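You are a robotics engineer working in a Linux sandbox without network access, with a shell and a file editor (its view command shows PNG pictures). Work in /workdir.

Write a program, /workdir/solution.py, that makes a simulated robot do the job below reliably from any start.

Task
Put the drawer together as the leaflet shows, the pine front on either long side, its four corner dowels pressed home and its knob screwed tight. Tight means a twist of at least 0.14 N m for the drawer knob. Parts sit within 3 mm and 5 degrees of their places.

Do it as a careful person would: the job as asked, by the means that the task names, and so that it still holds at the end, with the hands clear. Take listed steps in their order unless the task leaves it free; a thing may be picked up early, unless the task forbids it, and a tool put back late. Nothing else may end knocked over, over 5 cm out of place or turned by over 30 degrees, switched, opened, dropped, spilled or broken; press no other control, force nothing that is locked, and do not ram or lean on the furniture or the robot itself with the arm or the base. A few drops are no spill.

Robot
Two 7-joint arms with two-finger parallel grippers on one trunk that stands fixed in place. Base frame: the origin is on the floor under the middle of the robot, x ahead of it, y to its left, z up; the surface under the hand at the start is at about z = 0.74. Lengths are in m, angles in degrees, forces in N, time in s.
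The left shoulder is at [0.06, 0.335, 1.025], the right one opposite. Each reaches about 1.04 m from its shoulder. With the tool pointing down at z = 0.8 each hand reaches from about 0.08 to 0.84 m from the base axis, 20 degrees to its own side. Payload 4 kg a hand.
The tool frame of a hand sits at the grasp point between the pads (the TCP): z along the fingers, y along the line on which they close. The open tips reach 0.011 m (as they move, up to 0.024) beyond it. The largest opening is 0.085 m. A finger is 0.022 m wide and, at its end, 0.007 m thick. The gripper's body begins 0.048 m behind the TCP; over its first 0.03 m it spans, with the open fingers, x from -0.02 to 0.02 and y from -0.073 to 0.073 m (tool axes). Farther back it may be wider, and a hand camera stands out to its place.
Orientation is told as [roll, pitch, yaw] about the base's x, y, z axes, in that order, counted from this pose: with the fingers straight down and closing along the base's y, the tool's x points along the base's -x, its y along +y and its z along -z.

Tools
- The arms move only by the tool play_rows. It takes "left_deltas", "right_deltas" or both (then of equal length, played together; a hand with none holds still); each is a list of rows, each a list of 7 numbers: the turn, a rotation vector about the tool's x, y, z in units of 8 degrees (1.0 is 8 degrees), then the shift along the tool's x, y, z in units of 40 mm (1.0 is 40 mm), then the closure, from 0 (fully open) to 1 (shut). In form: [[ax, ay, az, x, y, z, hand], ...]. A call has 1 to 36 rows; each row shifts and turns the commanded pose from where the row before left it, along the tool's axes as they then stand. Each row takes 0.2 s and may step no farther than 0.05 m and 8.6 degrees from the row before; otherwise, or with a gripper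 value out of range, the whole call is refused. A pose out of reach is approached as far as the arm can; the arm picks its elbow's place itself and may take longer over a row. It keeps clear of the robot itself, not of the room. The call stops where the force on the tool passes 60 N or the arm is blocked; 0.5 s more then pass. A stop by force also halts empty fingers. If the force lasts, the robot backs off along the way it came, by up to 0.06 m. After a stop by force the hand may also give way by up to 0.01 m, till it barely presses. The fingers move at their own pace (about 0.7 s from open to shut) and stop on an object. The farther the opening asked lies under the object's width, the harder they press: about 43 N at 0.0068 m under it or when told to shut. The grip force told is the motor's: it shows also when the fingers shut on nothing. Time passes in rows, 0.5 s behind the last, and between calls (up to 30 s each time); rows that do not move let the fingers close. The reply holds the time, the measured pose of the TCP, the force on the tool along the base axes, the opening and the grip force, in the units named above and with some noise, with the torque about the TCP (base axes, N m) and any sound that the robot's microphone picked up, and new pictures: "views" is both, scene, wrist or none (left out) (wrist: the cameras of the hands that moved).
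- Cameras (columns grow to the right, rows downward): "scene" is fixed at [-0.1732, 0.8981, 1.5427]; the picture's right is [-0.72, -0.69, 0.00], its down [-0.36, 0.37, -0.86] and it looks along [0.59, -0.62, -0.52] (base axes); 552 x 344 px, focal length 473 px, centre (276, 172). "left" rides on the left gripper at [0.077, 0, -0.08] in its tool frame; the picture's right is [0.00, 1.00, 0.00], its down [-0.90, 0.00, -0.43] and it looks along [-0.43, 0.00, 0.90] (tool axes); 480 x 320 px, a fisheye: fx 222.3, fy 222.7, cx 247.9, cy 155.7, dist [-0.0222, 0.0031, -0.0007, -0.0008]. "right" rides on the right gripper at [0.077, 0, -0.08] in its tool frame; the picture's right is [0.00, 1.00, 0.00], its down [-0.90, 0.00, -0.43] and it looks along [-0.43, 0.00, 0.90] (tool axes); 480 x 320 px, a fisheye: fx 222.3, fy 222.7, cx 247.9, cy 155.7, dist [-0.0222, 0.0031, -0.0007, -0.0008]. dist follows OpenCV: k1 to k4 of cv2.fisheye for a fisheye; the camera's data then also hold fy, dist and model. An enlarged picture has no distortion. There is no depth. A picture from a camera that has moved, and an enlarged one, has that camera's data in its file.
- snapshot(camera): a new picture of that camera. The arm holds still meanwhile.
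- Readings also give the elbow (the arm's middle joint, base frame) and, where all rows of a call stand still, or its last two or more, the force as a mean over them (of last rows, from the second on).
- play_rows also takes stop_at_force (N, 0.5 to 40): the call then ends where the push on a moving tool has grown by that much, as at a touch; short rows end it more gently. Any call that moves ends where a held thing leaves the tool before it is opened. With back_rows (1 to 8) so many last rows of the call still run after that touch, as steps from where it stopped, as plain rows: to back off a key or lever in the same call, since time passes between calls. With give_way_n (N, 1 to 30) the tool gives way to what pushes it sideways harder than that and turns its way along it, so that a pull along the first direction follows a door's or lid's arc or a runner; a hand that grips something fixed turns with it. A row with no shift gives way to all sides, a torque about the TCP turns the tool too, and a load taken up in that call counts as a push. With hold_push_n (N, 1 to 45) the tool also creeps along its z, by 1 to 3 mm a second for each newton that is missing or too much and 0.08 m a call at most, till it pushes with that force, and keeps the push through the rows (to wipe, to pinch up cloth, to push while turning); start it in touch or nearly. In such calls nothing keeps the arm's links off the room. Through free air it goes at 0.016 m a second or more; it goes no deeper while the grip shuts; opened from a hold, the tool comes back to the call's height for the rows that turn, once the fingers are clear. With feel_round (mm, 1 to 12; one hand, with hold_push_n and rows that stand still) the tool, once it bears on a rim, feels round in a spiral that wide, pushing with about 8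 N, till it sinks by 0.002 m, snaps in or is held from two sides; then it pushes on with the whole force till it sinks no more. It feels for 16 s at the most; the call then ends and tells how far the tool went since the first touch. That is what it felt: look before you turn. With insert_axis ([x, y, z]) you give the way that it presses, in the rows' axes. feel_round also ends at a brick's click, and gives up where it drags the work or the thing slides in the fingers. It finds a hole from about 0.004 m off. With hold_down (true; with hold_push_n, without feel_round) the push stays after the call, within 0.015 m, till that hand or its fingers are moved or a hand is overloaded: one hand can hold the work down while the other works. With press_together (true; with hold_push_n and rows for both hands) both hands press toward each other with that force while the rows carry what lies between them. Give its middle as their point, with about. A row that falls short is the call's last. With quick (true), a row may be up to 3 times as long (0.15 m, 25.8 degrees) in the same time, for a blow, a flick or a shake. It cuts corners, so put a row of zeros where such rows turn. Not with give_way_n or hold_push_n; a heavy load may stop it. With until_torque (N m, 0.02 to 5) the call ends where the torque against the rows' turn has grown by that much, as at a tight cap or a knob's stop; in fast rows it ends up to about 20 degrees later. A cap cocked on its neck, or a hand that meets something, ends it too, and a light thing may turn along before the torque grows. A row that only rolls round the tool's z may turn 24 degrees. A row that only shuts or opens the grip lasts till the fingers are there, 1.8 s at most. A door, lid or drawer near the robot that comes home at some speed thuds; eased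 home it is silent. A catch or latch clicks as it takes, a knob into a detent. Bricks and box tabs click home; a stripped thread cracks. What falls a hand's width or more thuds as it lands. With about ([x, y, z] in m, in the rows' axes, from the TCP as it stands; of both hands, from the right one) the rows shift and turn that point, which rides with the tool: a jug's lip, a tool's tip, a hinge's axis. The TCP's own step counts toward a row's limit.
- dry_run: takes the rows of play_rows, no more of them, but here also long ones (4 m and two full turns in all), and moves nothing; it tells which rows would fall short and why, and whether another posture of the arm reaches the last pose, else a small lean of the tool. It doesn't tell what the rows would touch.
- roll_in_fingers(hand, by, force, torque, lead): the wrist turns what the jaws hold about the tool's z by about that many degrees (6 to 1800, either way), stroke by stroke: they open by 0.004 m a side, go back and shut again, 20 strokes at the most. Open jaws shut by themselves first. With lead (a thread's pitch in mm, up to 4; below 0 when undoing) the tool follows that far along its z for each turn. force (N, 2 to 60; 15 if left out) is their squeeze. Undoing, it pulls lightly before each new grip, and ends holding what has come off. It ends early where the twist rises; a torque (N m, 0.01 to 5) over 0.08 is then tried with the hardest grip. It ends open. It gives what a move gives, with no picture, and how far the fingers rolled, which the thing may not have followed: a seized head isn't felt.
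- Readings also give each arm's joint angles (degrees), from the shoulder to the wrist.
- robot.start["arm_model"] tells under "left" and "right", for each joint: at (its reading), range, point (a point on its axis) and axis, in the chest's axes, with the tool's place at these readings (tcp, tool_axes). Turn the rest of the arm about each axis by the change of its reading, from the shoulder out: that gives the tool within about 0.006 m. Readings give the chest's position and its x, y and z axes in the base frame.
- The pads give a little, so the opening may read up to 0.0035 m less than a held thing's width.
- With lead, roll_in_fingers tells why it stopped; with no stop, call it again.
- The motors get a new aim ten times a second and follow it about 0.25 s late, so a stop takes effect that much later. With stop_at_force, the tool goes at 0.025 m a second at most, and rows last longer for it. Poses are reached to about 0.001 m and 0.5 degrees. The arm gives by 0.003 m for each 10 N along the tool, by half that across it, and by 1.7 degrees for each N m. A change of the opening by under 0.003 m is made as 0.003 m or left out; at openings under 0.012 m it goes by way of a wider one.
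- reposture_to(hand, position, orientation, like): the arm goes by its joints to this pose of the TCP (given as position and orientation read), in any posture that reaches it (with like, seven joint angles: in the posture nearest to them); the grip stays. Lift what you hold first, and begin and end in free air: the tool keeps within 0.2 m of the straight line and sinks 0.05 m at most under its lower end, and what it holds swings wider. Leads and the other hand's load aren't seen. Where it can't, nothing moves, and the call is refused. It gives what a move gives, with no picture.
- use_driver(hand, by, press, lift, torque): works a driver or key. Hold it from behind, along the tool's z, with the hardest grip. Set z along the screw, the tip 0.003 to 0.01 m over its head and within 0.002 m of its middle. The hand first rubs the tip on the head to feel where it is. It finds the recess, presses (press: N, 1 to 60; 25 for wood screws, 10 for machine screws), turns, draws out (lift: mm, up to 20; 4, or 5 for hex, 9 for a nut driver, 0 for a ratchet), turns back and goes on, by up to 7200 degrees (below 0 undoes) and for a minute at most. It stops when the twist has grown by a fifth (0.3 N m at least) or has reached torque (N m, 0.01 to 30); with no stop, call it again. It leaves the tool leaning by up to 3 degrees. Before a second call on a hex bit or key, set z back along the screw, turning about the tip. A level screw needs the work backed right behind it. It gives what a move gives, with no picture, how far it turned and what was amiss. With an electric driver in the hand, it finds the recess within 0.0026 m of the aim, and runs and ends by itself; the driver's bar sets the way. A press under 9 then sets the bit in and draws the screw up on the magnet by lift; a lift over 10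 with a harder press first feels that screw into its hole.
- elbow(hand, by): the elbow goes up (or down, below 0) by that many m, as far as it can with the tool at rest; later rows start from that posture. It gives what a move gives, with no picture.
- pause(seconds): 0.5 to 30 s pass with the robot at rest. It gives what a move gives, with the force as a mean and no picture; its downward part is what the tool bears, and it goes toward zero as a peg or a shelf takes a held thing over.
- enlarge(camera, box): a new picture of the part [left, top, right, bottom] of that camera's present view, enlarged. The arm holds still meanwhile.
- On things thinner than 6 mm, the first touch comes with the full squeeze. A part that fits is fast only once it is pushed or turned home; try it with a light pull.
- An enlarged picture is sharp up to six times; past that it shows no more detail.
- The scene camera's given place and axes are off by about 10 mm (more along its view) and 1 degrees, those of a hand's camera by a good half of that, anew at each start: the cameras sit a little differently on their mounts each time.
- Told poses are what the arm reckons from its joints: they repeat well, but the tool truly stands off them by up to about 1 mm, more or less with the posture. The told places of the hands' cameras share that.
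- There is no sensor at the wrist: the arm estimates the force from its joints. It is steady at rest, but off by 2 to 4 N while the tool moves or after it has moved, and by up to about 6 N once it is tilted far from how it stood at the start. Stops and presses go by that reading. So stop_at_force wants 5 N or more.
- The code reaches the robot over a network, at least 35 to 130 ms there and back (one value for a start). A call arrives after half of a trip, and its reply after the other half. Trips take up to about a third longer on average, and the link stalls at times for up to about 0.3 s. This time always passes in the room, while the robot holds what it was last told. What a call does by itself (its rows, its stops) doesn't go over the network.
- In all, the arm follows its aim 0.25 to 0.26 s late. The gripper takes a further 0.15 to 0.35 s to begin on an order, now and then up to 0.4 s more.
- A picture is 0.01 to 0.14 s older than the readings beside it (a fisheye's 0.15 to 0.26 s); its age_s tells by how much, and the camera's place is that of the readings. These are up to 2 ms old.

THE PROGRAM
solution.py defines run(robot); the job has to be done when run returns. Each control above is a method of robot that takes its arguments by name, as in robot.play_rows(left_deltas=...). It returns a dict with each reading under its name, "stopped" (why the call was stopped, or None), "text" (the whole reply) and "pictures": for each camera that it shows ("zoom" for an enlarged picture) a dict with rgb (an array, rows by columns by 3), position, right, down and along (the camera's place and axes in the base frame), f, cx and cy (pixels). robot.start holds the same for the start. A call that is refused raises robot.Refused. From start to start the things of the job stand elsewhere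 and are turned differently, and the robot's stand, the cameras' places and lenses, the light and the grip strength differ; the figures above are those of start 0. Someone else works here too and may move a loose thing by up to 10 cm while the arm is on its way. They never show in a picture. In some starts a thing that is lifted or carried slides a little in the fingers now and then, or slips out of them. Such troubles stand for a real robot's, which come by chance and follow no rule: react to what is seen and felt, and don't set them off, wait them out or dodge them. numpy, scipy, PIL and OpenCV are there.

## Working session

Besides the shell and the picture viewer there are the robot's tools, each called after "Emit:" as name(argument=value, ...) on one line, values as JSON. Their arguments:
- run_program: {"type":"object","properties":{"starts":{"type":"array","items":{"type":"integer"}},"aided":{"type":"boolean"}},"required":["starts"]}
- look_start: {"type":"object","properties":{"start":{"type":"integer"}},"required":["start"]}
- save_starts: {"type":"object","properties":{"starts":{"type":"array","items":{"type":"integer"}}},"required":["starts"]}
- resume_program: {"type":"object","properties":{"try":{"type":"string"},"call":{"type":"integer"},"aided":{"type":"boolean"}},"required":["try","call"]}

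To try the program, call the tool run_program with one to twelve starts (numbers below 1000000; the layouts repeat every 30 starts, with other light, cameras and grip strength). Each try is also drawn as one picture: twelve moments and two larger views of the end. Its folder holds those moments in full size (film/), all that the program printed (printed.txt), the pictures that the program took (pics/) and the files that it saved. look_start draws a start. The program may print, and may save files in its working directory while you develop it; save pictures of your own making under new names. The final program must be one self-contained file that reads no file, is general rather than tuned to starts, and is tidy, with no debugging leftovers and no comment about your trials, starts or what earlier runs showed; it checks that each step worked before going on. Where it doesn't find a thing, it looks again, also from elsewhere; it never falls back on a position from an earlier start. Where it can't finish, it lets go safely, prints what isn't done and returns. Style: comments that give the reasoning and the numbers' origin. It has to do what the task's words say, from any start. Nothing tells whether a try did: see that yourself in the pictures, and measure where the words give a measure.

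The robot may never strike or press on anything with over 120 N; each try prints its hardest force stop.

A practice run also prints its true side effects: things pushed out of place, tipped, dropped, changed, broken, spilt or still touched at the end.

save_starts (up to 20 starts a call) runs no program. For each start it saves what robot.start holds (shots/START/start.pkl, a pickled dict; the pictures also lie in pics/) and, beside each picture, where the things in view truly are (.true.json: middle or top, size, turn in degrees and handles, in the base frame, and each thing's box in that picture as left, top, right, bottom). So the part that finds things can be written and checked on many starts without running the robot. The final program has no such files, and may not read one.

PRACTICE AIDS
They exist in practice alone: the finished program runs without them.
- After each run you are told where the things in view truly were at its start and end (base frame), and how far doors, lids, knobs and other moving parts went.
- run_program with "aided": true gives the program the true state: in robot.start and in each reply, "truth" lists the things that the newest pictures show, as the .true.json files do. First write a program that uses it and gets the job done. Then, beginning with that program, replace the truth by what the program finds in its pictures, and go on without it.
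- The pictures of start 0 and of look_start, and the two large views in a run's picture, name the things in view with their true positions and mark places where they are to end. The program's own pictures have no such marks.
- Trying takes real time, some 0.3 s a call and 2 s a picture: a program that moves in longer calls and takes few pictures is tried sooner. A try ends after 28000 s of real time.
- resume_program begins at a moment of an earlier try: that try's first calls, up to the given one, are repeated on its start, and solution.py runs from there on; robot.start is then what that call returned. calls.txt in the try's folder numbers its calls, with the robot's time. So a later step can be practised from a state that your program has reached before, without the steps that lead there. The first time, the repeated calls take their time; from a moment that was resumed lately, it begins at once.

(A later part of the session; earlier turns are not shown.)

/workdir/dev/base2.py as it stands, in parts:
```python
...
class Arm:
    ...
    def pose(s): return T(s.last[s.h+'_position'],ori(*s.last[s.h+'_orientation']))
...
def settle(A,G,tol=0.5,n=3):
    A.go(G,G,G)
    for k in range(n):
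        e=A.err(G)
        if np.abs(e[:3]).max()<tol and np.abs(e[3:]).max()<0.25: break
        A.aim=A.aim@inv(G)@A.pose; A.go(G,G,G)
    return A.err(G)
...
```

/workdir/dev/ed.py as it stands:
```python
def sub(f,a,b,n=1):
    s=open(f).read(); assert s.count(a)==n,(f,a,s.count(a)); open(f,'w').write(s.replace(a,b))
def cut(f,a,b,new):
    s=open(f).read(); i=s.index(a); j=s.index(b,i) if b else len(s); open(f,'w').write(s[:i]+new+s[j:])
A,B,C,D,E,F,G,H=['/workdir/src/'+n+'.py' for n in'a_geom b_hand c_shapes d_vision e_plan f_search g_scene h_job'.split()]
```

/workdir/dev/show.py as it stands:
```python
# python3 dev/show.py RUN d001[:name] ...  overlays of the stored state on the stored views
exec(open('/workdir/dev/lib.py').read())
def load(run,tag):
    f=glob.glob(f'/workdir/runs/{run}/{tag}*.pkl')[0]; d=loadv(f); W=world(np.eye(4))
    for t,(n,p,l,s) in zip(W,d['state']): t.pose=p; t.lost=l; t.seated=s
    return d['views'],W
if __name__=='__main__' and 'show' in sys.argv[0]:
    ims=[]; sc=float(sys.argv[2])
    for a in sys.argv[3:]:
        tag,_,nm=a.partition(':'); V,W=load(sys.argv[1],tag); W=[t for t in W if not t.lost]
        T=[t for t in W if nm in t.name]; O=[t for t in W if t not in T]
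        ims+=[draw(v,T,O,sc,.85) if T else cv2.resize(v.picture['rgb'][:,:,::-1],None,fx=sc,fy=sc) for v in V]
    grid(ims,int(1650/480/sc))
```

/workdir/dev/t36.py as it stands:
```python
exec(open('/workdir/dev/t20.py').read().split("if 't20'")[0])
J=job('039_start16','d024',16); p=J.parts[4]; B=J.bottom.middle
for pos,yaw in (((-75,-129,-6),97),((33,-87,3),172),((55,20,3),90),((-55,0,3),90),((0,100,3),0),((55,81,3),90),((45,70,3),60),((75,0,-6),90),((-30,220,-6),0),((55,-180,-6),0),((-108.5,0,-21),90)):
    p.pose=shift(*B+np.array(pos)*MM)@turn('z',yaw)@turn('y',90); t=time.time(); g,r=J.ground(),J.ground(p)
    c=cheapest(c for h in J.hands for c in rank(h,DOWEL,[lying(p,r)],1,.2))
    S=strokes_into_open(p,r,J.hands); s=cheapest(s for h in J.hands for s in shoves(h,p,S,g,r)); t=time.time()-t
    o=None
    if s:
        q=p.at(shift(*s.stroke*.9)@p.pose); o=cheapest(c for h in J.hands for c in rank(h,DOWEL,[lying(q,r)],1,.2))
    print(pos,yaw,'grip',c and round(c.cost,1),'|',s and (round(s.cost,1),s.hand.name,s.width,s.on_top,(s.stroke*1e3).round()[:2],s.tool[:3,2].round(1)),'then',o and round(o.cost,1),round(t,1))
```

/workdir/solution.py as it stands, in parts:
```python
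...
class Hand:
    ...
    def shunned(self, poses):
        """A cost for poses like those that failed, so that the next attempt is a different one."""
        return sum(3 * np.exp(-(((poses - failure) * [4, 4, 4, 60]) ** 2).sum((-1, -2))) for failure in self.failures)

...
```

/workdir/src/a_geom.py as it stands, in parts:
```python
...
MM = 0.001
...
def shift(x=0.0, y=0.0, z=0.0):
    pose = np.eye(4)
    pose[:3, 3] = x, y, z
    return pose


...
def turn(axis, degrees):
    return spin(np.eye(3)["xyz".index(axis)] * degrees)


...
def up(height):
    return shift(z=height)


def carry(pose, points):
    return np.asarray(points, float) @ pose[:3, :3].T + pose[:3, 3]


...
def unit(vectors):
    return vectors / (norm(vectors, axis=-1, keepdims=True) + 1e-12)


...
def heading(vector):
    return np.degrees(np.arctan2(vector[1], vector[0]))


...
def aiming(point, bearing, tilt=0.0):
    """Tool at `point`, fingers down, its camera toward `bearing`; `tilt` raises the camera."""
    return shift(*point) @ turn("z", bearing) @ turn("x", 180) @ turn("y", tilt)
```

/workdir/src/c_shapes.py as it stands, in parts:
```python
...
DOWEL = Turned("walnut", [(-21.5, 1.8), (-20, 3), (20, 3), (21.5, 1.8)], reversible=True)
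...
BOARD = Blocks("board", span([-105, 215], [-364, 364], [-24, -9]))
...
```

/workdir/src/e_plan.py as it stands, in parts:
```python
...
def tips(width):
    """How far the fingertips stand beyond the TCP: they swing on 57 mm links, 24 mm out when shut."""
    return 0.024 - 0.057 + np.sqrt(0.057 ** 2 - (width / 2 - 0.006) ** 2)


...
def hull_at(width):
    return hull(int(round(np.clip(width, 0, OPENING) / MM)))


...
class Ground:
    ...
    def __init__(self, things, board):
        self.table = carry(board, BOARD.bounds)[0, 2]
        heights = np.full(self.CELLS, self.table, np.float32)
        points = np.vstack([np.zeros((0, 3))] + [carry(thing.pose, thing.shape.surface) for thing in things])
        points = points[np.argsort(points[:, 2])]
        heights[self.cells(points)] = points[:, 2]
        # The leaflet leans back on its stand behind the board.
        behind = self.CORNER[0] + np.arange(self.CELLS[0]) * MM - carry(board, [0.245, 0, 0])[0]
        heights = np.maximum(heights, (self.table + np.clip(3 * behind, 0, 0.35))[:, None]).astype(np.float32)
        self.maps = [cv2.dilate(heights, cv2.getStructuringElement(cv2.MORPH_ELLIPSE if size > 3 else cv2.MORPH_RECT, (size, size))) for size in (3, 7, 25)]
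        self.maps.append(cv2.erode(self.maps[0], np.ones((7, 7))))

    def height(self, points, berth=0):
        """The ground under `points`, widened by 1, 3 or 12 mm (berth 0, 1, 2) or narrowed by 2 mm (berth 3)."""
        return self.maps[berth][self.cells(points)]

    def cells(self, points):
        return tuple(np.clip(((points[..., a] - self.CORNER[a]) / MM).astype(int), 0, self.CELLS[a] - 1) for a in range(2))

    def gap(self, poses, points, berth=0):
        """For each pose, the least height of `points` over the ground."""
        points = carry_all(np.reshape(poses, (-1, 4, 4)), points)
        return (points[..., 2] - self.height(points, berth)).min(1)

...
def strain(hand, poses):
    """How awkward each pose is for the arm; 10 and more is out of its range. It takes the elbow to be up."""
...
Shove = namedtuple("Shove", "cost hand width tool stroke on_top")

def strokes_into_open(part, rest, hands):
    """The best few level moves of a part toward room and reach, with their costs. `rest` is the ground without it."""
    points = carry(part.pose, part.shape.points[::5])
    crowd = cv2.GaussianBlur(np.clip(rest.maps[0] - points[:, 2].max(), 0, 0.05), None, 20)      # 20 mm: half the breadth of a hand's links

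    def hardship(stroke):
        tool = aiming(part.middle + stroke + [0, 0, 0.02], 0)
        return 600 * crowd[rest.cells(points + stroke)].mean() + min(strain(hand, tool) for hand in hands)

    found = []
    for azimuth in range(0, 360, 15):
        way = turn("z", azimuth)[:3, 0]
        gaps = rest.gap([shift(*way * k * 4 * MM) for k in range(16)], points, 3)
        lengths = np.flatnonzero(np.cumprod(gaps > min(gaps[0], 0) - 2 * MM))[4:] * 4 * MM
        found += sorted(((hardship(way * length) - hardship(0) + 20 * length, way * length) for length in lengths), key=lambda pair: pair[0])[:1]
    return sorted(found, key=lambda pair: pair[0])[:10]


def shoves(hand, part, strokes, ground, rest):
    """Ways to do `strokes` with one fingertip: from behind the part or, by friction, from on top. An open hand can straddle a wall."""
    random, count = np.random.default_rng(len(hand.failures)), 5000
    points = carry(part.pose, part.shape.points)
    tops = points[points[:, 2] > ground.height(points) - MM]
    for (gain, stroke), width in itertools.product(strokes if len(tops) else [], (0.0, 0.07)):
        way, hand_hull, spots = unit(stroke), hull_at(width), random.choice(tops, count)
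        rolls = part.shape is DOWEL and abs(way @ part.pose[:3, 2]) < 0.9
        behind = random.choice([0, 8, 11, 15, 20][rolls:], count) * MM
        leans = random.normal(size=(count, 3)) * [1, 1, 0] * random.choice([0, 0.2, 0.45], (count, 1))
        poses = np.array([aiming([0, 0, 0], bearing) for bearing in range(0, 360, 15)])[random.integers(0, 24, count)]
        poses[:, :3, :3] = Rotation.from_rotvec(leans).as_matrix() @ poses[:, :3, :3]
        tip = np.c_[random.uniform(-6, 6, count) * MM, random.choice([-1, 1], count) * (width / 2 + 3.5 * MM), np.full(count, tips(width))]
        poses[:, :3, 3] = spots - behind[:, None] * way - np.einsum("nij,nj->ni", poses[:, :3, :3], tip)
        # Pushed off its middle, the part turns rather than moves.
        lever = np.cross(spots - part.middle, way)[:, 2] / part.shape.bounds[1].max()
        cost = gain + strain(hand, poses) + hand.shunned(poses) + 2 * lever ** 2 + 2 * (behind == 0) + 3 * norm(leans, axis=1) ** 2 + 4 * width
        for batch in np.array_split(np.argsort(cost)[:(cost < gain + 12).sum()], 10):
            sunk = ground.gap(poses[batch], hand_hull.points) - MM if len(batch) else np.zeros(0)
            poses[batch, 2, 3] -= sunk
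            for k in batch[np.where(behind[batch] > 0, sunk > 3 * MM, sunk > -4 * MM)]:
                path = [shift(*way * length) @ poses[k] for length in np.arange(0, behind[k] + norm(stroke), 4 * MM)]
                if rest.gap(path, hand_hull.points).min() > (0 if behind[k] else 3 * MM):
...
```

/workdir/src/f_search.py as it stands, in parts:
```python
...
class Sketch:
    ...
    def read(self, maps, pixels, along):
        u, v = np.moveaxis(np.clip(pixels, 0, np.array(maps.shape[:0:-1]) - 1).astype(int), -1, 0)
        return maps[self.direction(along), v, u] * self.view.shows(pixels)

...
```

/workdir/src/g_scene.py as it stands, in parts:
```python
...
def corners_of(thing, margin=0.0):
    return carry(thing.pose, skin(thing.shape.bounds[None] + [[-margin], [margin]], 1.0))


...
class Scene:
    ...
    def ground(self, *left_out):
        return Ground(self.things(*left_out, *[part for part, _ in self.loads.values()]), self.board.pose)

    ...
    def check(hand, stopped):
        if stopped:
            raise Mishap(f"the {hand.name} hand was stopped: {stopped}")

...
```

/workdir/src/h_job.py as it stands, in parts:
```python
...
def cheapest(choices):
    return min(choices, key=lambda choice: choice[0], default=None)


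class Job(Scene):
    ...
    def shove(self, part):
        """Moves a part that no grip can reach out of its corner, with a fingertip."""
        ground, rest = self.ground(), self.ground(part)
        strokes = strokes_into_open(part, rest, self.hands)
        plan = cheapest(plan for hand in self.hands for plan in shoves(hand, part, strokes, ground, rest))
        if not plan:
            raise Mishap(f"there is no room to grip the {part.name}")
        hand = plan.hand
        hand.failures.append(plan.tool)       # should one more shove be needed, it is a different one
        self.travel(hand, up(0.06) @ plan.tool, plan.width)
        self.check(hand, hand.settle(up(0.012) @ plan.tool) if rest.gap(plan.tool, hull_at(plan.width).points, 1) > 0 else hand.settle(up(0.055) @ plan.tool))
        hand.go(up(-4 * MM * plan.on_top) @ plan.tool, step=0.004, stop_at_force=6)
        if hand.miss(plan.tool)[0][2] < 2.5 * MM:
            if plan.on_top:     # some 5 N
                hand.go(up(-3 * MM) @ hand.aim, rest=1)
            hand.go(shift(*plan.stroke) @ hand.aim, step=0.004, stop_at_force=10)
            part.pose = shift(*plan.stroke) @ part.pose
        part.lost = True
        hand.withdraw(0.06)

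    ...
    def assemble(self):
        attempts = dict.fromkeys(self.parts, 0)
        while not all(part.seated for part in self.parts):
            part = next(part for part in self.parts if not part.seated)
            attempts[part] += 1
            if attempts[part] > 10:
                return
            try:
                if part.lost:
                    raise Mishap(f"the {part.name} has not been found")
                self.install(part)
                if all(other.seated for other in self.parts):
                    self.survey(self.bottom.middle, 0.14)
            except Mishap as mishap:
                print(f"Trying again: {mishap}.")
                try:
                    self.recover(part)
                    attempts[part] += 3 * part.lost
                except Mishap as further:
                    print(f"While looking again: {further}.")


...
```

```bash
cd /workdir && cat src/c_shapes.py src/d_vision.py; cat dev/dbg.py; cat dev/t20.py | head -40; cat mk.sh
```

```text
# ---------------------------------------------------------------- shapes (given in mm, kept in m)

def box(size, x=0.0, y=0.0, z=0.0):
    return np.array([x, y, z]) + np.outer([-0.5, 0.5], size)


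def span(x, y, z):
    return np.sort(np.transpose([x, y, z]), axis=0).astype(float)


def inside(boxes, points, margin=0.0):
    points = np.asarray(points)[..., None, :]
    return ((points > boxes[:, 0] - margin) & (points < boxes[:, 1] + margin)).all(-1).any(-1)


def skin(boxes, spacing):
    """Points on the faces of the boxes."""
    points = [np.zeros((0, 3))]
    for low, high in boxes:
        ticks = [np.linspace(a, b, int(np.ceil((b - a) / spacing)) + 1) for a, b in zip(low, high)]
        grid = np.stack(np.meshgrid(*ticks), -1).reshape(-1, 3)
        points.append(grid[((grid == low) | (grid == high)).any(1)])
    return np.vstack(points)


def circle(radius, z, count):
    angles = np.linspace(0, 2 * np.pi, count + 1)
    return np.c_[radius * np.cos(angles), radius * np.sin(angles), np.full(count + 1, z)]


class Blocks:
    """Boxes less cuts. `holes` are (x, y, z, diameter) of bores' mouths, `pegs` only hide things."""

    def __init__(self, stuff, blocks, cuts=(), holes=(), pegs=(), turns=(0,)):
        self.stuff, self.twins = stuff, [turn("z", angle) for angle in turns]
        blocks, cuts, self.pegs = (np.reshape(b, (-1, 2, 3)) * MM for b in (blocks, cuts, pegs))
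        self.bounds = np.array([blocks.min((0, 1)), blocks.max((0, 1))])
        planes = [np.unique(np.round(np.r_[blocks, cuts][..., a], 6)) for a in range(3)]
        cells = np.stack(np.meshgrid(*[(p[1:] + p[:-1]) / 2 for p in planes], indexing="ij"), -1)
        solid = inside(blocks, cells) & ~inside(cuts, cells)
        self.boxes = self.merged(solid.copy(), planes) if len(cuts) else blocks
        self.lines, self.corners = self.outer_edges(solid, planes)
        self.pieces = np.vstack([self.cut_up(*line) for line in self.lines])
        for x, y, z, diameter in holes:
            rim = (circle(diameter / 2, z, 10) + [x, y, 0]) * MM
            self.pieces = np.r_[self.pieces, np.stack([rim[:-1], rim[1:]], 1)]
        self.marks = np.arange(len(self.pieces)) >= len(self.pieces) - 10 * len(holes)

    @cached_property
    def points(self):
        return skin(self.boxes, 2 * MM)

    @cached_property
    def surface(self):
        return np.r_[self.points, skin(self.pegs, 2 * MM)]

    @staticmethod
    def merged(solid, planes):
        boxes = []
        while solid.any():
            low = np.argwhere(solid)[0]
            high = low + 1
            for step in np.eye(3, dtype=int):
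                while (high + step <= solid.shape).all() and solid[tuple(map(slice, low, high + step))].all():
                    high = high + step
            solid[tuple(map(slice, low, high))] = False
            boxes.append([[p[i] for p, i in zip(planes, end)] for end in (low, high)])
        return np.array(boxes)

    @staticmethod
    def outer_edges(solid, planes):
        """Grid lines with just one solid cell round them, and the normals of their two faces."""
        lines, corners = [], []
        for a in range(3):
            order = [a, (a + 1) % 3, (a + 2) % 3]
            cells = np.pad(solid.transpose(order), 1).astype(int)
            quarters = {(i, j): cells[:, i:cells.shape[1] - 1 + i, j:cells.shape[2] - 1 + j] for i in (0, 1) for j in (0, 1)}
            for (i, j), quarter in quarters.items():
                steps = np.diff(quarter * (sum(quarters.values()) == 1), axis=0).transpose(1, 2, 0)
                for first, last in zip(np.argwhere(steps > 0), np.argwhere(steps < 0)):
                    lines.append([[planes[k][np.roll(end, 1)[order.index(k)]] for k in range(3)] for end in (first, last)])
                    corners.append([np.eye(3)[order[1]] * (1 - 2 * i), np.eye(3)[order[2]] * (1 - 2 * j)])
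        return np.array(lines), np.array(corners)

    @staticmethod
    def cut_up(a, b):
        """Pieces of up to 8 mm: long enough to average the chipboard's speckle out."""
        ends = np.linspace(a, b, int(np.ceil(norm(b - a) / (8 * MM))) + 1)
        return np.stack([ends[:-1], ends[1:]], 1)

    def outline(self, eye):
        return self.pieces, self.marks


class Turned:
    """A body of revolution about z, from (z, radius) pairs."""

    def __init__(self, stuff, profile, reversible=False):
        self.stuff = stuff
        self.twins = [turn("z", angle) @ turn("x", flip) for angle in range(0, 360, 15) for flip in (0, 180)[:1 + reversible]]
        z, radius = np.transpose(profile) * MM
        self.levels = np.unique(np.r_[z, np.arange(z[0], z[-1], MM)].round(6))
        self.radii = np.interp(self.levels, z, radius)
        self.points = self.surface = np.vstack([circle(r, level, 36) for level, r in zip(self.levels, self.radii)])
        self.bounds = np.array([self.points.min(0), self.points.max(0)])
        self.pegs, self.boxes = self.bounds[None], np.zeros((0, 2, 3))
        self.profile = z, radius

    def outline(self, eye):
        """The silhouette from `eye`: rims and grazing lines, less what lies before or behind a cross-section."""
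        z, radius = self.profile
        rims = [circle(r, level, 8 + int(r / MM)) for level, r in zip(z, radius)]
        pieces = [np.stack([rim[:-1], rim[1:]], 1) for rim in rims]
        ends = [np.c_[rim[:-1, :2] + rim[1:, :2]] for rim in rims]
        for rim, middle, r in zip(pieces, ends, radius):     # tangents instead of chords
            rim[..., :2] *= (2 * r / norm(middle, axis=1))[:, None, None]
        for k in range(len(z) - 1):
            slope = (radius[k + 1] - radius[k]) / (z[k + 1] - z[k])
            cosine = (radius[k] + slope * (eye[2] - z[k])) / (norm(eye[:2]) + 1e-9)
            if abs(cosine) < 1 and z[k + 1] - z[k] > 2 * MM:
                for angle in np.arctan2(eye[1], eye[0]) + np.array([-1, 1]) * np.arccos(cosine):
                    pieces.append(Blocks.cut_up(*[np.array([radius[j] * np.cos(angle), radius[j] * np.sin(angle), z[j]]) for j in (k, k + 1)]))
        pieces = np.vstack(pieces)
        rays = pieces.mean(1) - eye
        crossings = eye[:2] + rays[:, None, :2] * ((self.levels - eye[2]) / (rays[:, 2:] + 1e-12))[..., None]
        free = (norm(crossings, axis=2) > self.radii - 0.1 * MM).all(1)
        return pieces[free], np.zeros(free.sum(), bool)


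# The kit, as measured in enlarged pictures. Panels: x along them, y through them (grooves at +y), z up.
def grooves(places):
    return [box([6.7, 4, 48], x, 4) for x in places]


def long_wall(stuff, pegs=()):
    return Blocks(stuff, box([230, 12, 48]), grooves([-76, -26, 26, 76]) + [box([12.3, 12, 24], s * 108.85, 0, -12) for s in (-1, 1)],
                  [(s * 109, 0, 24, 6.3) for s in (-1, 1)], pegs)


SIDE = Blocks("wood", box([140, 12, 48]), grooves([-30, 30]) + [box([12.3, 12, 24], s * 63.85, 0, 12) for s in (-1, 1)],
              [(s * 64, 0, 0, 6.4) for s in (-1, 1)])
BACK = long_wall("wood")
FRONT = long_wall("pine", box([5, 11, 5], y=-11.5))
LONG = Blocks("wood", box([213, 6, 44]), [box([6.7, 6, 22.5], x, 0, 10.75) for x in (-76, -26, 26, 76)], turns=(0, 180))
SHORT = Blocks("wood", box([123, 6, 44]), [box([37.9, 6, 16], z=14)] + [box([6.7, 6, 22.5], x, 0, -10.75) for x in (-30, 30)],
               turns=(0, 180))
TROUGH = Blocks("walnut", box([203, 37, 18]), box([190, 27, 14], z=2), turns=(0, 180))
DOWEL = Turned("walnut", [(-21.5, 1.8), (-20, 3), (20, 3), (21.5, 1.8)], reversible=True)
KNOB = Turned("yellow", [(-12, 8.3), (-6.8, 6.9), (-3, 6.9), (1.2, 12.7), (5.5, 13), (9.1, 12.6), (12, 7.1)])

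# The drawer's frame has its origin on top of the bottom's middle, x away from the robot.
SIGNS = [(1, 1), (-1, 1), (-1, -1), (1, -1)]
BOTTOM = Blocks("wood", box([140, 230, 9], z=-4.5),
                pegs=[box([6, 6, 10], sx * x, sy * y, 5) for x, y in ((64, 51), (47, 109)) for sx, sy in SIGNS])

# The board's frame is the drawer's when the bottom lies in the middle of its stops.
BOARD = Blocks("board", span([-105, 215], [-364, 364], [-24, -9]))
RACKS = Blocks("rack", [box([12, 30, 6], sx * 77, sy * 81, -6) for sx, sy in SIGNS] + [box([36, 14, 6], 0, s * 122.5, -6) for s in (-1, 1)]
               + [span([x - 9, x + 9], y, [-9, 9]) for x, y in ((-5, (-258, -144)), (115, (-258, -144)), (100, (249, 333)),
                                                                 (170, (249, 333)), (-75, (185, 331)), (15, (185, 331)))]
               + [span([x - 6, x + 6], [-338, -282], [-9, 3]) for x in (-5, 115)] + [span([86, 164], [160, 226], [-9, 9])],
               [span([-20, 130], [y - t, y + t], [-6, 9]) for y, t in ((-240, 6.7), (-198, 3.7), (-160, 3.7))]
               + [span([85, 185], [y - 6.7, y + 6.7], [-6, 9]) for y in (267, 315)]
               + [span([-90, 30], [y - 3.7, y + 3.7], [-6, 9]) for y in (201, 239, 277, 315)])


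def place(x, y, z, yaw=0):
    return shift(x * MM, y * MM, z * MM) @ turn("z", yaw)


class Thing:
    def __init__(self, name, shape, pose):
        self.name, self.shape, self.pose = name, shape, pose

    def at(self, pose):
        return Thing(self.name, self.shape, pose)

    @property
    def middle(self):
        return self.pose[:3, 3]


# ---------------------------------------------------------------- pictures and edge fitting

class View:
    """A picture of a hand's camera, the camera's true pose, and the hands that it may show."""

    def __init__(self, picture, hand, hands):
        self.picture, self.tool, self.name = picture, hand.pose, hand.name
        self.image = picture["rgb"].astype(np.float32)
        self.hands = [Thing(h.name, hull_at(h.width), h.pose) for h in hands]
        # The place is reckoned from the tool's reading, since that is what the moves go by.
        u, _, v = np.linalg.svd(np.c_[picture["right"], picture["down"], picture["along"]])
        self.camera = self.tool @ CAMERA
        self.camera[:3, :3] = u @ v
        self.camera = self.tool @ hand.mount @ inv(self.tool) @ self.camera

    def through(self, camera):
        view = copy(self)
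        view.camera = camera
        return view

    @property
    def eye(self):
        return self.camera[:3, 3]

    def project(self, points):
        local, lens = (np.asarray(points) - self.eye) @ self.camera[:3, :3], self.picture
        if lens.get("model") == "fisheye":
            radius = norm(local[..., :2], axis=-1, keepdims=True) + 1e-12
            angle = np.arctan2(radius, local[..., 2:])
            flat = local[..., :2] / radius * angle * np.polyval([*lens["dist"][::-1], 1], angle ** 2)
        else:
            flat = local[..., :2] / np.maximum(local[..., 2:], 1e-3)
        return flat * [lens["f"], lens.get("fy", lens["f"])] + [lens["cx"], lens["cy"]]

    def shows(self, pixels, margin=3):
        within = ((pixels > margin) & (pixels < np.array(self.image.shape[1::-1]) - margin)).all(-1)
        if self.picture.get("model") == "fisheye":       # the lens's circle ends about a radian from its axis
            within &= norm(pixels - [self.picture["cx"], self.picture["cy"]], axis=-1) < 0.95 * self.picture["f"]
        return within

    def sample(self, pixels):
        grid = (pixels.reshape(len(pixels), -1, 2) - 0.5).astype(np.float32)
        return cv2.remap(self.image, grid, None, cv2.INTER_LINEAR, borderMode=cv2.BORDER_REPLICATE).reshape(*pixels.shape[:-1], 3)


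def cast(things, eye, rays):
    """What unit rays meet first: distance, index of the thing (-1: none), face normal (0: a peg)."""
    depth, who, facing = np.full(len(rays), np.inf), np.full(len(rays), -1), np.zeros((len(rays), 3))
    for index, thing in enumerate(things):
        boxes = np.r_[thing.shape.boxes, thing.shape.pegs] - carry(inv(thing.pose), eye)
        slopes = 1 / (rays @ thing.pose[:3, :3] + 1e-12)
        a, b = boxes.min((0, 1)) * slopes, boxes.max((0, 1)) * slopes
        live = np.flatnonzero(np.maximum(np.minimum(a, b).max(1), 0) < np.minimum(np.maximum(a, b).min(1), depth))
        if not len(live):
            continue
        a, b = boxes[:, 0] * slopes[live, None], boxes[:, 1] * slopes[live, None]
        entry = np.minimum(a, b)
        near = entry.max(2)
        near[(near > np.maximum(a, b).min(2)) | (near < 0)] = np.inf
        first = near.argmin(1)
        rows = np.flatnonzero(near.min(1) < depth[live])
        hit, first = live[rows], first[rows]
        depth[hit], who[hit] = near[rows, first], index
        facing[hit] = thing.pose[:3, :3].T[entry[rows, first].argmax(1)] * (first < len(thing.shape.boxes))[:, None]
    return depth, who, facing


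class Edges:
    """The edges of `things` that a view should show, and the steps of colour found across each."""

    def __init__(self, view, things, others):
        self.view = view
        outlines = [thing.shape.outline(carry(inv(thing.pose), view.eye)) for thing in things]
        ends = np.vstack([carry(thing.pose, pieces) for thing, (pieces, _) in zip(things, outlines)])
        marks = np.concatenate([marks for _, marks in outlines])
        owner = np.repeat(np.arange(len(things)), [len(pieces) for pieces, _ in outlines])
        pixels = view.project(ends)
        keep = view.shows(pixels).all(1) & (norm(pixels[:, 1] - pixels[:, 0], axis=1) > 1.5)
        ends, marks, owner, pixels = ends[keep], marks[keep], owner[keep], pixels[keep]
        points, along = ends.mean(1), pixels[:, 1] - pixels[:, 0]
        middle, across = view.project(points), unit(along[:, ::-1] * [-1, 1])
        # pixels across the edge for each metre that the point moves
        gain = np.stack([((view.project(points + step) - middle) * across).sum(1) for step in np.eye(3) * 1e-5], 1) * 1e5

        # What lies a pixel to either side tells whether the edge is in sight and how strong it should be.
        round_ones = np.array([isinstance(thing.shape, Turned) for thing in things])
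        scene = [thing for thing, is_round in zip(things, round_ones) if not is_round] + list(others) + view.hands
        aside = gain / (gain ** 2).sum(1, keepdims=True)
        depth, who, facing = cast(scene, view.eye, unit(np.r_[points - aside, points + aside] - view.eye))
        depth, who, facing = depth.reshape(2, -1), who.reshape(2, -1), facing.reshape(2, -1, 3)
        stuff = np.array([thing.shape.stuff for thing in scene] + ["table"])[who]
        distance = norm(points - view.eye, axis=1)
        behind = depth - distance
        slack = 0.3 * MM + 3 * norm(aside, axis=1)
        own = who == (np.cumsum(~round_ones) - 1)[owner]
        flush = (stuff[0] == stuff[1]) & ((facing[0] * facing[1]).sum(1) ** 2 > 0.97)
        weight = np.where(stuff[0] != stuff[1], 1.0, np.where(flush, np.where(abs(np.subtract(*np.minimum(behind, 1))) > 4 * slack, 0.25, 0.001), 0.6))
        weight = np.where(marks, 1.0, weight) * (own & (abs(behind) < 4 * slack)).any(0) * ((behind > -slack) | own & (behind > -4 * slack)).all(0) * (behind > -slack).any(0)
        weight = np.where(round_ones[owner], 1.0 * (behind > -slack).all(0), weight)
        weight *= ~((who >= 0) & ~facing.any(2)).any(0) | round_ones[owner] & (behind > 0).all(0)
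        weight *= np.minimum(norm(ends[:, 1] - ends[:, 0], axis=1) / (6 * MM), 1) ** 0.5 * np.minimum(norm(along, axis=1) / 6, 1)
        keep = weight > 0
        self.points, self.gain, self.weight, self.owner = points[keep], gain[keep], weight[keep], owner[keep]
        self.middle, self.along, self.across = middle[keep], along[keep], across[keep]
        self.stuff, self.own = stuff[:, keep], own[:, keep]

    def lever(self, frame):
        """Pixels across each edge for a shift (m) along and a turn (degrees) about the axes of `frame`."""
        moment = np.radians(np.cross(self.points - frame[:3, 3], self.gain))
        return np.c_[self.gain @ frame[:3, :3], moment @ frame[:3, :3]]

    def measure(self, reach, count=4):
        """Offsets (pixels) and strengths (0 to 1) of the clearest steps within `reach` of each edge."""
        if not len(reach):
            return np.zeros((2, 0, count))
        offsets = np.arange(-np.ceil(reach.max()) - 3, np.ceil(reach.max()) + 4)
        lengthwise = np.linspace(-0.4, 0.4, 9)[:, None, None] * self.along[:, None, None]
        profile = self.view.sample(self.middle[:, None, None] + lengthwise + offsets[:, None] * self.across[:, None, None]).mean(1)
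        slope = norm(gaussian_filter1d(profile, 1.0, axis=1, order=1, mode="nearest"), axis=2)
        contrast = slope / (norm(gaussian_filter1d(profile, 2.0, axis=1, mode="nearest"), axis=2) + 40)
        before, at, after = slope[:, :-2], slope[:, 1:-1], slope[:, 2:]
        where = offsets[1:-1] + 0.5 * (before - after) / np.minimum(before - 2 * at + after, -1e-6)
        strength = contrast[:, 1:-1] ** 2 / (contrast[:, 1:-1] ** 2 + 0.03 ** 2)
        strength *= (at >= before) & (at > after) & (abs(where) < reach[:, None])
        best = np.argsort(-strength, axis=1)[:, :count]
        return np.stack([np.take_along_axis(np.clip(where, -99, 99), best, 1), np.take_along_axis(strength, best, 1)])

    def shown(self):
        """For each edge, from 0 to 1: how clearly the picture has a step there, within a pixel or 0.25 mm."""
        tolerance = np.maximum(1.0, 0.25 * MM * norm(self.gain, axis=1))
        return agreement(0 * tolerance, *self.measure(3 * tolerance), tolerance)[0]


def moved(frame, motion):
    return frame @ shift(*motion[:3]) @ spin(motion[3:]) @ inv(frame)


def agreement(shifts, offsets, strengths, tolerance):
    """For edges moved by `shifts` pixels: how well the best step of each agrees, and where it lies."""
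    fits = strengths * np.exp(-0.5 * ((offsets - shifts[..., None]) / tolerance[..., None]) ** 2)
    best = fits.argmax(-1)
    return np.take_along_axis(fits, best[..., None], -1)[..., 0], offsets[np.arange(len(offsets)), best]


def solve(lever, weight, offsets, strengths, prior, starts):
    """The motion (in standard deviations, expected at `prior`) that lays the edges on the steps.
    Parallel edges lie close, so it starts from many guesses, each with a tolerance that shrinks."""
    guesses = np.random.default_rng(0).normal(size=(starts, lever.shape[1]))
    guesses[0] = 0
    wide = np.maximum(0.3 * norm(lever, axis=1), 1.0) if starts > 1 else np.ones(len(lever))
    squares = (lever[:, :, None] * lever[:, None]).reshape(len(lever), -1)
    for share in (1, 1, 0.7, 0.7, 0.4, 0.4, 0.2, 0, 0, 0):
        tolerance = wide ** share * 0.8
        fits, targets = agreement(guesses @ lever.T, offsets, strengths, tolerance)
        trust = weight * fits / tolerance ** 2
        normal = (trust @ squares).reshape(len(guesses), *[lever.shape[1]] * 2) + np.eye(lever.shape[1])
        scores = fits @ weight - 0.5 * ((guesses - prior) ** 2).sum(1)
        guesses = np.linalg.solve(normal, ((trust * targets) @ lever + prior)[..., None])[..., 0]
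    return guesses[scores.argmax()]


def fit(things, others, views, frame, doubt, starts=40):
    """The rigid motion that lays `things` on the views. `doubt`: the standard deviations of its
    shift (mm) along and its turn (degrees) about the axes of `frame`."""
    doubt = np.asarray(doubt, float) * [MM, MM, MM, 1, 1, 1]
    total = np.zeros(6)
    for breadth, tries in ((1.0, starts), (0.3, starts // 4 + 1), (0.0, 1)):
        edges = [Edges(view, [thing.at(moved(frame, total * doubt) @ thing.pose) for thing in things], others) for view in views]
        levers = [e.lever(moved(frame, total * doubt) @ frame) * doubt for e in edges]
        if sum(map(len, levers)) < 6:
            break
        steps = np.concatenate([e.measure(np.clip(2.5 * breadth * norm(lever, axis=1), 3, 50)) for e, lever in zip(edges, levers)], 1)
        total += solve(np.vstack(levers), np.concatenate([e.weight for e in edges]), *steps, -total, tries)
    return moved(frame, total * doubt)


def evidence(things, others, views):
    """The weight of the edges that should show, and the share of it that does."""
    edges = [Edges(view, things, others) for view in views]
    expected = sum(e.weight.sum() for e in edges)
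    return expected, sum(e.shown() @ e.weight for e in edges) / (expected + 1e-9)

import pickle,os,time,sys,traceback
np.set_printoptions(precision=1,suppress=True,linewidth=220)
LOG=open('log.txt','w'); T0=time.time(); ST=dict(n=0,clock=0,pic=0,truth=[],job=None,dumps=0)
def log(*a):
    print(f"[{ST['n']} {ST['clock']:.0f}s {time.time()-T0:.0f}r]",*a,file=LOG,flush=True)
_call=Hand.call
def call(self,control,**kw):
    j0,p0=self.joints,self.pose; r=_call(self,control,**kw); ST['n']+=1; ST['clock']=r.get('clock',ST['clock'])
    if r.get('truth'): ST['truth']=r['truth']; ST['truths']=(ST.get('truths',[])+[r['truth']])[-5:]
    if r.get('stopped'): log('   stop',self.name,r['stopped'][:75+99*('blocked' in r['stopped'])],'F',self.force,'w',round(self.width*1e3,1))
    for l in r['text'].splitlines():
        if control!='elbow' and ('heard' in l or 'since the first' in l or 'out of reach' in l): log('   ',l.replace('out of reach, approached as far as the arm can','SHORT')[:150],*([self.joints.round()] if 'reach' in l else []))
    if control in('reposture_to',): log('   ',control,self.name,j0.round(),self.joints.round(),dp(self.pose,p0))
    if ST.get('forces') and control=='play_rows': ST['forces'].append(f'{(self.aim[2,3]-self.pose[2,3])*1e3:.0f}/{self.pose[2,3]*1e3:.1f}:{self.force[0]:.0f},{self.force[1]:.0f},{self.force[2]:.0f}')
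    return r
Hand.call=call
def dump(name,**kw):
    pickle.dump(kw,open(name+'.pkl','wb'))
def flat(v):
    return dict(picture=v.picture,camera=v.camera,tool=v.tool,name=v.name,hands=[(h.pose,h.shape.width) for h in v.hands],truth=[])
def dp(a,b):
    return np.r_[(a[:3,3]-b[:3,3])*1e3,spin_of(a@inv(b))]
def desc(P):
    return f"{P[:3,3]*1e3} x{np.round(P[:3,0]*100).astype(int)} z{np.round(P[:3,2]*100).astype(int)}"
def tdesc(h,P):
    s=h.split(P); return f"{h.name} {s[:3]*1e3} lean{s[3:5]} b{s[5+1]:.0f}"
def state(J): return [(t.name,t.pose,getattr(t,'lost',0),getattr(t,'seated',0)) for t in [J.board,J.racks,J.bottom]+J.parts]
def keep(J,tag,views):
    ST['dumps']+=1; n=f"d{ST['dumps']:03d}_{tag}"; dump(n,truths=ST.get('truths'),views=[flat(v) for v in views],state=state(J),hands=[(h.mount,h.bias,h.closure,h.aim) for h in J.hands],loads={h.name:(p.name,H) for h,(p,H) in J.loads.items()}); return n
def wrapm(cls,name,before=None,after=None):
    f=getattr(cls,name)
    def g(self,*a,**k):
        c=before(self,*a,**k) if before else None
        try: r=f(self,*a,**k)
        except Mishap:
            if after: after(self,c,None,*a,**k)
            raise
        if after: after(self,c,r,*a,**k)
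        return r
    setattr(cls,name,g)
_ev=evidence
def evidence(t,o,v):
    r=_ev(t,o,v); ST['ev']=np.round([r[0],r[1]*100]); return r
wrapm(Job,'install',lambda J,p:log('INSTALL',p.name,desc(p.pose)))
wrapm(Job,'recover',lambda J,p:log('RECOVER',p.name,repr(sys.exc_info()[1])))
wrapm(Job,'reach_for',lambda J,p,c:log(' pick',f'cost {c.cost:.1f} w{c.width*1e3:.0f}',np.array(c.spares)*1e3,'grip',desc(c.grip),'|',*[tdesc(c.hand,t) for t in c.tools]))
wrapm(Job,'hand_over',lambda J,p,a,b,P:log(' handover',f'cost {b.cost:.1f}','grip',desc(b.grip),'|',tdesc(a.hand,P@a.grip),tdesc(b.hand,P@b.grip),'|',tdesc(b.hand,b.tools[0])))
wrapm(Job,'grasp',None,lambda J,c,r,h,*a:log('  grasp',round(h.width*1e3,1),h.force))
wrapm(Job,'watch',None,lambda J,c,r,h,p:log('  watch',tdesc(J.other(h),J.other(h).aim)))
wrapm(Job,'sight',lambda J,h,*a:J.loads[h][1],lambda J,c,r,h,v,*a:log('  sight',dp(inv(h.pose)@J.loads[h][0].pose,c),ST['ev'],'rel seat',dp(J.loads[h][0].pose,J.seat(J.loads[h][0]))[:3],keep(J,'sight',v)))
wrapm(Job,'let_go',lambda J,h,w:log('  let go',dp(h.pose@J.loads[h][1],J.seat(J.loads[h][0]))[:3],h.force))
def cu(J,c,r,p): ST['cu']=r
wrapm(Job,'close_ups',None,cu)
wrapm(Job,'inspect',None,lambda J,c,r,p:log('  inspect',r and round(r*1e3,1),dp(p.pose,J.seat(p)),np.round(_ev([p],J.things(p),ST['cu']),2).tolist(),keep(J,'inspect',ST['cu'])))
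wrapm(Job,'press',lambda *a:ST.update(forces=['']),lambda J,c,r,h,*a:log('  pressed',h.heard,*ST.pop('forces'),h.joints.round()))
wrapm(Job,'calibrate',None,lambda J,c,r:log('cal',desc(J.bottom.pose),heading(J.bottom.pose[:3,0]),J.hands[0].bias*1e3))
wrapm(Job,'unwind',lambda J,h:log('  UNWIND',tdesc(h,h.aim),h.joints.round()))
def cf(J,c,r,p,v):
    if p.lost or len(v)==1 or abs(dp(p.pose,c)).max()>1.2 or ST['ev'][1]<68: log('  confirm',p.name,'LOST'*p.lost,dp(p.pose,c),ST['ev'],keep(J,'confirm',v) if p.lost and len(v)==1 else '')
wrapm(Job,'confirm',lambda J,p,v:p.pose,cf)
def sk(J,P,v): return keep(J,'seek',v) if P else None
wrapm(Job,'seek',sk,lambda J,c,r,P,v:[log('  seek',p.name,'NOT FOUND' if p.lost else (desc(p.pose),np.round(_ev([p],J.things(p),v),2).tolist()),c) for p in P])
wrapm(Job,'survey',lambda J,c,*a:log(' survey',c*1e3))
def rg(J,c,r,v,*a):
    d=np.array([dp(b.camera,a.camera) for a,b in zip(v,r)])
    if abs(d[:,:3]).max()>2 or abs(d[:,3:]).max()>.4: log('  register',*d)
wrapm(Job,'register',None,rg)
_ww=wrong_way_round
def wrong_way_round(p,o,v):
    if isinstance(p.shape,Blocks): log('  flips',np.array([e*(s-.5) for e,s in (_ev([p.at(p.pose@f)],o,v) for f in FLIPS)]))
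    return _ww(p,o,v)
wrapm(Job,'set_down',lambda J,h,g:log(' set down',tdesc(h,g)))
_run=run
def run(robot):
    try: _run(robot)
    except Exception: log(traceback.format_exc()); print(traceback.format_exc()[-600:])
    log('END')

def resume(robot,run_,tag,done):
    """a Job with the calibration and state stored by an earlier try"""
    robot.start['pictures']={n:robot.snapshot(camera=n)['pictures'][n] for n in('left','right')}
    J=Job(robot); d=pickle.load(open(glob.glob(f'/workdir/runs/{run_}/{tag}*.pkl')[0],'rb'))
    for t,(n,p,l,s) in zip([J.board,J.racks,J.bottom]+J.parts,d['state']): t.pose=p; t.lost=l; t.seated=s
    for h,(m,b,c,a) in zip(J.hands,d.get('hands',[])): h.mount,h.bias,h.closure,h.aim=m,b,c,a
    for n,(p,H) in d.get('loads',{}).items(): J.loads[J.hands[n=='right']]=([q for q in J.parts if q.name==p][0],H)
    return J,d
import glob
exec(open('/workdir/dev/show.py').read().split("if __name__")[0])
class R: pass
def job(run,tag,n):
    r=R(); r.start=pickle.load(open(f'/workdir/shots/{n}/start.pkl','rb')); J=Job(r)
    d=pickle.load(open(sorted(glob.glob(f'/workdir/runs/{run}/{tag}*.pkl'))[-1],'rb'))
    for t,(n,p,l,s) in zip([J.board,J.racks,J.bottom]+J.parts,d['state']): t.pose=p; t.lost=l; t.seated=s
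    return J
if 't20' in sys.argv[0]:
  for run,n in(('032_start1',1),('032_start6',6)):
    J=job(run,'d*inspect',n); k=J.parts[-1]; g=J.ground(k); print(k.pose[:3,3])
    here=Station([k.pose],g,None); there=Station([J.seat(k,k.release)@t for t in KNOB.twins],g,50)
    for h in J.hands:
        for nm,st in(('here',[here]),('there',[there]),('both',[here,there])):
            c=rank(h,KNOB,st,3); print(h.name,nm,[(round(x.cost,1),np.round(x.grip[:3,2],1).tolist(),np.round(x.grip[:3,0],1).tolist()) for x in c])
#!/bin/bash
cd /workdir; cat src/*.py "$@" > solution.py; python3 -c "exec(open('solution.py').read().replace(\"open('log.txt','w')\",'None'))"
```

```bash
cd /workdir && cat > /tmp/e.py <<'EOF'
exec(open('/workdir/dev/ed.py').read())
cut(E,'def shoves(hand',None,'''def shoves(hand, part, stroke, width, ground, rest):
    """Ways to do a stroke with one fingertip, the easiest first: from behind the part or, by friction, from on top."""
    random, count = np.random.default_rng(len(hand.failures)), 5000
    points, way, outline = carry(part.pose, part.shape.points), unit(stroke), hull_at(width).points
    spots = random.choice(points[points[:, 2] >= min(points[:, 2].max(), np.inf) - 0.012], count)
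    rolls = part.shape is DOWEL and abs(way @ part.pose[:3, 2]) < 0.9
    behind = random.choice([8, 11, 15, 20] if rolls else [0, 8, 11, 15, 20], count) * MM
    leans = random.normal(size=(count, 3)) * [1, 1, 0] * random.choice([0, 0.2, 0.45], (count, 1))
    poses = np.array([aiming([0, 0, 0], bearing) for bearing in range(0, 360, 15)])[random.integers(0, 24, count)]
    poses[:, :3, :3] = Rotation.from_rotvec(leans).as_matrix() @ poses[:, :3, :3]
    tip = np.c_[random.uniform(-6, 6, count) * MM, random.choice([-1, 1], count) * (width / 2 + 3.5 * MM), np.full(count, tips(width))]
    poses[:, :3, 3] = spots - behind[:, None] * way - np.einsum("nij,nj->ni", poses[:, :3, :3], tip)
    # Pushed off its middle, the part turns rather than moves.
    lever = np.cross(spots - part.middle, way)[:, 2] / part.shape.bounds[1].max()
    cost = strain(hand, poses) + hand.shunned(poses) + 2 * lever ** 2 + 2 * (behind == 0) + 3 * norm(leans, axis=1) ** 2 + 4 * width
    for k in np.argsort(cost)[:(cost < 12).sum()]:
        sunk = ground.gap(poses[k], outline)[0] - MM
        tool = up(-sunk) @ poses[k]
        if sunk > (3 * MM if behind[k] else -4 * MM):
            path = [shift(*way * length) @ tool for length in np.arange(0, behind[k] + norm(stroke), 4 * MM)]
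            if rest.gap(path, outline).min() > (0 if behind[k] else 3 * MM):
                tight = ground.gap(tool, outline, 1)[0] < -MM
                yield Shove(cost[k] + 1.5 * tight, hand, width, tool, way * (norm(stroke) + max(behind[k] - 7 * MM, 0)), not behind[k])


def best_shove(hands, part, ground, rest):
    """An open hand can straddle a wall, where a shut one has no room."""
    plans = [plan._replace(cost=plan.cost + gain) for gain, stroke in strokes_into_open(part, rest, hands) for hand in hands for width in (0.0, 0.07)
             for plan in itertools.islice(shoves(hand, part, stroke, width, ground, rest), 5)]
    return min(plans, key=lambda plan: plan.cost, default=None)
''')
sub(E,'spots = random.choice(points[points[:, 2] >= min(points[:, 2].max(), np.inf) - 0.012], count)','spots = random.choice(points[np.argsort(ground.height(points) - points[:, 2])[:len(points) // 5]], count)       # its open top')
sub(H,'''        strokes = strokes_into_open(part, rest, self.hands)
        plan = cheapest(plan for hand in self.hands for plan in shoves(hand, part, strokes, ground, rest))
''','''        plan = best_shove(self.hands, part, ground, rest)
''')
sub(H,'''        self.check(hand, hand.settle(up(0.012) @ plan.tool) if rest.gap(plan.tool, hull_at(plan.width).points, 1) > 0 else hand.settle(up(0.055) @ plan.tool))
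''','''        roomy = rest.gap(plan.tool, hull_at(plan.width).points, 1)[0] > 0
        self.check(hand, hand.settle(up(0.012 if roomy else 0.055) @ plan.tool))
''')
sub(H,'attempts[part] > 10','attempts[part] > 14')
sub('/workdir/dev/t36.py',"S=strokes_into_open(p,r,J.hands); s=cheapest(s for h in J.hands for s in shoves(h,p,S,g,r));","s=best_shove(J.hands,p,g,r);")
EOF
python3 /tmp/e.py && head -20 dev/show.py && time python3 dev/t36.py
```

```text
# python3 dev/show.py RUN d001[:name] ...  overlays of the stored state on the stored views
exec(open('/workdir/dev/lib.py').read())
def load(run,tag):
    f=glob.glob(f'/workdir/runs/{run}/{tag}*.pkl')[0]; d=loadv(f); W=world(np.eye(4))
    for t,(n,p,l,s) in zip(W,d['state']): t.pose=p; t.lost=l; t.seated=s
    return d['views'],W
if __name__=='__main__' and 'show' in sys.argv[0]:
    ims=[]; sc=float(sys.argv[2])
    for a in sys.argv[3:]:
        tag,_,nm=a.partition(':'); V,W=load(sys.argv[1],tag); W=[t for t in W if not t.lost]
        T=[t for t in W if nm in t.name]; O=[t for t in W if t not in T]
        ims+=[draw(v,T,O,sc,.85) if T else cv2.resize(v.picture['rgb'][:,:,::-1],None,fx=sc,fy=sc) for v in V]
    grid(ims,int(1650/480/sc))
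(-75, -129, -6) 97 grip None | (np.float64(0.1), 'right', 0.0, True, array([ -9., -35.]), array([ 0.2,  0.2, -1. ])) then 8.5 12.4
(33, -87, 3) 172 grip None | (np.float64(-3.3), 'left', 0.0, True, array([-42.,  24.]), array([ 0. , -0.4, -0.9])) then None 9.4
(55, 20, 3) 90 grip None | None then None 6.8
(-55, 0, 3) 90 grip None | None then None 11.7
(0, 100, 3) 0 grip None | None then None 7.6
(55, 81, 3) 90 grip None | None then None 5.0
(45, 70, 3) 60 grip None | (np.float64(-1.8), 'left', 0.07, True, array([-37., -37.]), array([ 0.2,  0. , -1. ])) then 0.9 6.8
(75, 0, -6) 90 grip None | None then None 7.2
(-30, 220, -6) 0 grip None | None then None 7.1
(55, -180, -6) 0 grip None | None then None 7.3
(-108.5, 0, -21) 90 grip None | None then None 12.0
real	1m34.678s
user	1m36.244s
sys	0m0.260s
```

```bash
cd /workdir && cat > /tmp/e.py <<'EOF'
exec(open('/workdir/dev/ed.py').read())
cut(E,'def strokes_into_open',None,'''def strokes_into_open(part, rest, hands):
    """Level moves of a part toward room and reach, with their costs. `rest` is the ground without it."""
    points = carry(part.pose, part.shape.points[::5])
    crowd = cv2.GaussianBlur(np.clip(rest.maps[0] - points[:, 2].max(), 0, 0.05), None, 20)      # 20 mm: half the breadth of a hand's links

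    def hardship(stroke):
        tool = aiming(part.middle + stroke + [0, 0, 0.02], 0)
        return 600 * crowd[rest.cells(points + stroke)].mean() + min(strain(hand, tool) for hand in hands) + 20 * norm(stroke)

    for azimuth in range(0, 360, 15):
        strokes = np.arange(16)[:, None] * 4 * MM * turn("z", azimuth)[:3, 0]
        gaps = rest.gap([shift(*stroke) for stroke in strokes], points, 3)
        strokes = strokes[np.cumprod(gaps > min(gaps[0], 0) - 2 * MM) > 0][4:]
        if len(strokes):
            stroke = min(strokes, key=hardship)
            yield hardship(stroke) - hardship(0 * stroke), stroke


def shoves(hand, width, part, strokes, ground, rest):
    """Ways to do `strokes` with a fingertip, tried at random: from behind the part or, by friction, from on top of it."""
    random, count, shell = np.random.default_rng(len(hand.failures)), 20000, hull_at(width)
    ends = shell.finger_points[shell.finger_points[:, 2] > tips(width) - MM]
    leans = random.normal(size=(count, 3)) * [1, 1, 0] * random.choice([0, 0.2, 0.45], (count, 1))
    poses = random.choice([aiming([0, 0, 0], ground.yaw + bearing) for bearing in range(0, 360, 15)], count)
    poses[:, :3, :3] = Rotation.from_rotvec(leans).as_matrix() @ poses[:, :3, :3]
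    spots = random.choice(carry(part.pose, part.shape.points), count) + random.normal(size=(count, 3)) * 8 * MM
    poses[:, :3, 3] = spots - poses[:, :3, 1] * random.choice([-1, 1], (count, 1)) * (width / 2 + 3.5 * MM) - poses[:, :3, 2] * tips(width)
    poses[:, 2, 3] += MM - ground.gap(poses, ends)
    on_top = rest.gap(poses, ends) > 5.5 * MM
    cost = strain(hand, poses) + hand.shunned(poses) + 2 * on_top + 3 * norm(leans, axis=1) ** 2 + 4 * width + 1.5 * (ground.gap(poses, ends, 1) < -MM) * ~on_top
    live = np.flatnonzero((cost < 12) & (poses[:, 2, 3] - tips(width) < corners_of(part)[:, 2].max() + 2 * MM))
    live = live[ground.gap(poses[live], shell.points[::7]) > 0]
    for gain, stroke in strokes:
        way = unit(stroke)
        ahead = shift(*8 * MM * way) @ poses[live]
        rolls = part.shape is DOWEL and abs(way @ part.pose[:3, 2]) < 0.9
        useful = live[np.where(on_top[live], not rolls, ground.gap(ahead, ends, 3) < -2.5 * MM) & (rest.gap(ahead, ends) > 0)]
        # Pushed off its middle, the part turns rather than moves.
        total = gain + cost[useful] + 2 * (np.cross(spots[useful] - part.middle, way)[:, 2] / part.shape.bounds[1].max()) ** 2
        for price, k in sorted(zip(total, useful))[:30]:
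            whole = stroke + way * 4 * MM * ~on_top[k]
            if rest.gap([shift(*step) @ poses[k] for step in np.linspace(0, whole, 16)], shell.points).min() > 4 * MM * on_top[k]:
                yield Shove(price, hand, width, poses[k], whole, on_top[k])
                break
''')
sub(E,'self.table = carry(board, BOARD.bounds)[0, 2]','self.table, self.yaw = carry(board, BOARD.bounds)[0, 2], heading(board[:3, 0])')
sub(H,'''        plan = best_shove(self.hands, part, ground, rest)
''','''        strokes = list(strokes_into_open(part, rest, self.hands))
        # An open hand can straddle a wall, where a shut one has no room.
        plan = cheapest(plan for hand in self.hands for width in (0.0, 0.07) for plan in shoves(hand, width, part, strokes, ground, rest))
''')
sub('/workdir/dev/t36.py',"s=best_shove(J.hands,p,g,r);","S=list(strokes_into_open(p,r,J.hands)); s=cheapest(s for h in J.hands for w in (0,.07) for s in shoves(h,w,p,S,g,r));")
sub('/workdir/dev/t36.py',"(round(s.cost,1),s.hand.name,s.width,s.on_top,","(round(float(s.cost),1),s.hand.name,s.width,bool(s.on_top),(carry(s.tool,[0,0,.024])*1e3-B*1e3).round(),")
EOF
python3 /tmp/e.py && time python3 dev/t36.py
```

```text
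(-75, -129, -6) 97 grip None | (-0.2, 'right', 0, True, array([ -82., -143.,   -2.]), array([ -9., -35.]), array([ 0., -0., -1.])) then 8.5 2.5
(33, -87, 3) 172 grip None | (-3.7, 'left', 0, True, array([ 27., -81.,   7.]), array([-42.,  24.]), array([ 0.1, -0.1, -1. ])) then None 1.4
(55, 20, 3) 90 grip None | None then None 1.0
(-55, 0, 3) 90 grip None | None then None 1.1
(0, 100, 3) 0 grip None | None then None 0.9
(55, 81, 3) 90 grip None | None then None 0.9
(45, 70, 3) 60 grip None | (-2.2, 'left', 0, True, array([26., 57.,  7.]), array([-37., -37.]), array([ 0., -0., -1.])) then 0.9 1.2
(75, 0, -6) 90 grip None | None then None 0.9
(-30, 220, -6) 0 grip None | None then None 1.1
(55, -180, -6) 0 grip None | None then None 1.1
(-108.5, 0, -21) 90 grip None | (1.1, 'left', 0, True, array([-119.,   26.,  -17.]), array([-16.,  58.]), array([-0., -0., -1.])) then None 1.2
real	0m14.855s
user	0m16.092s
sys	0m0.622s
```

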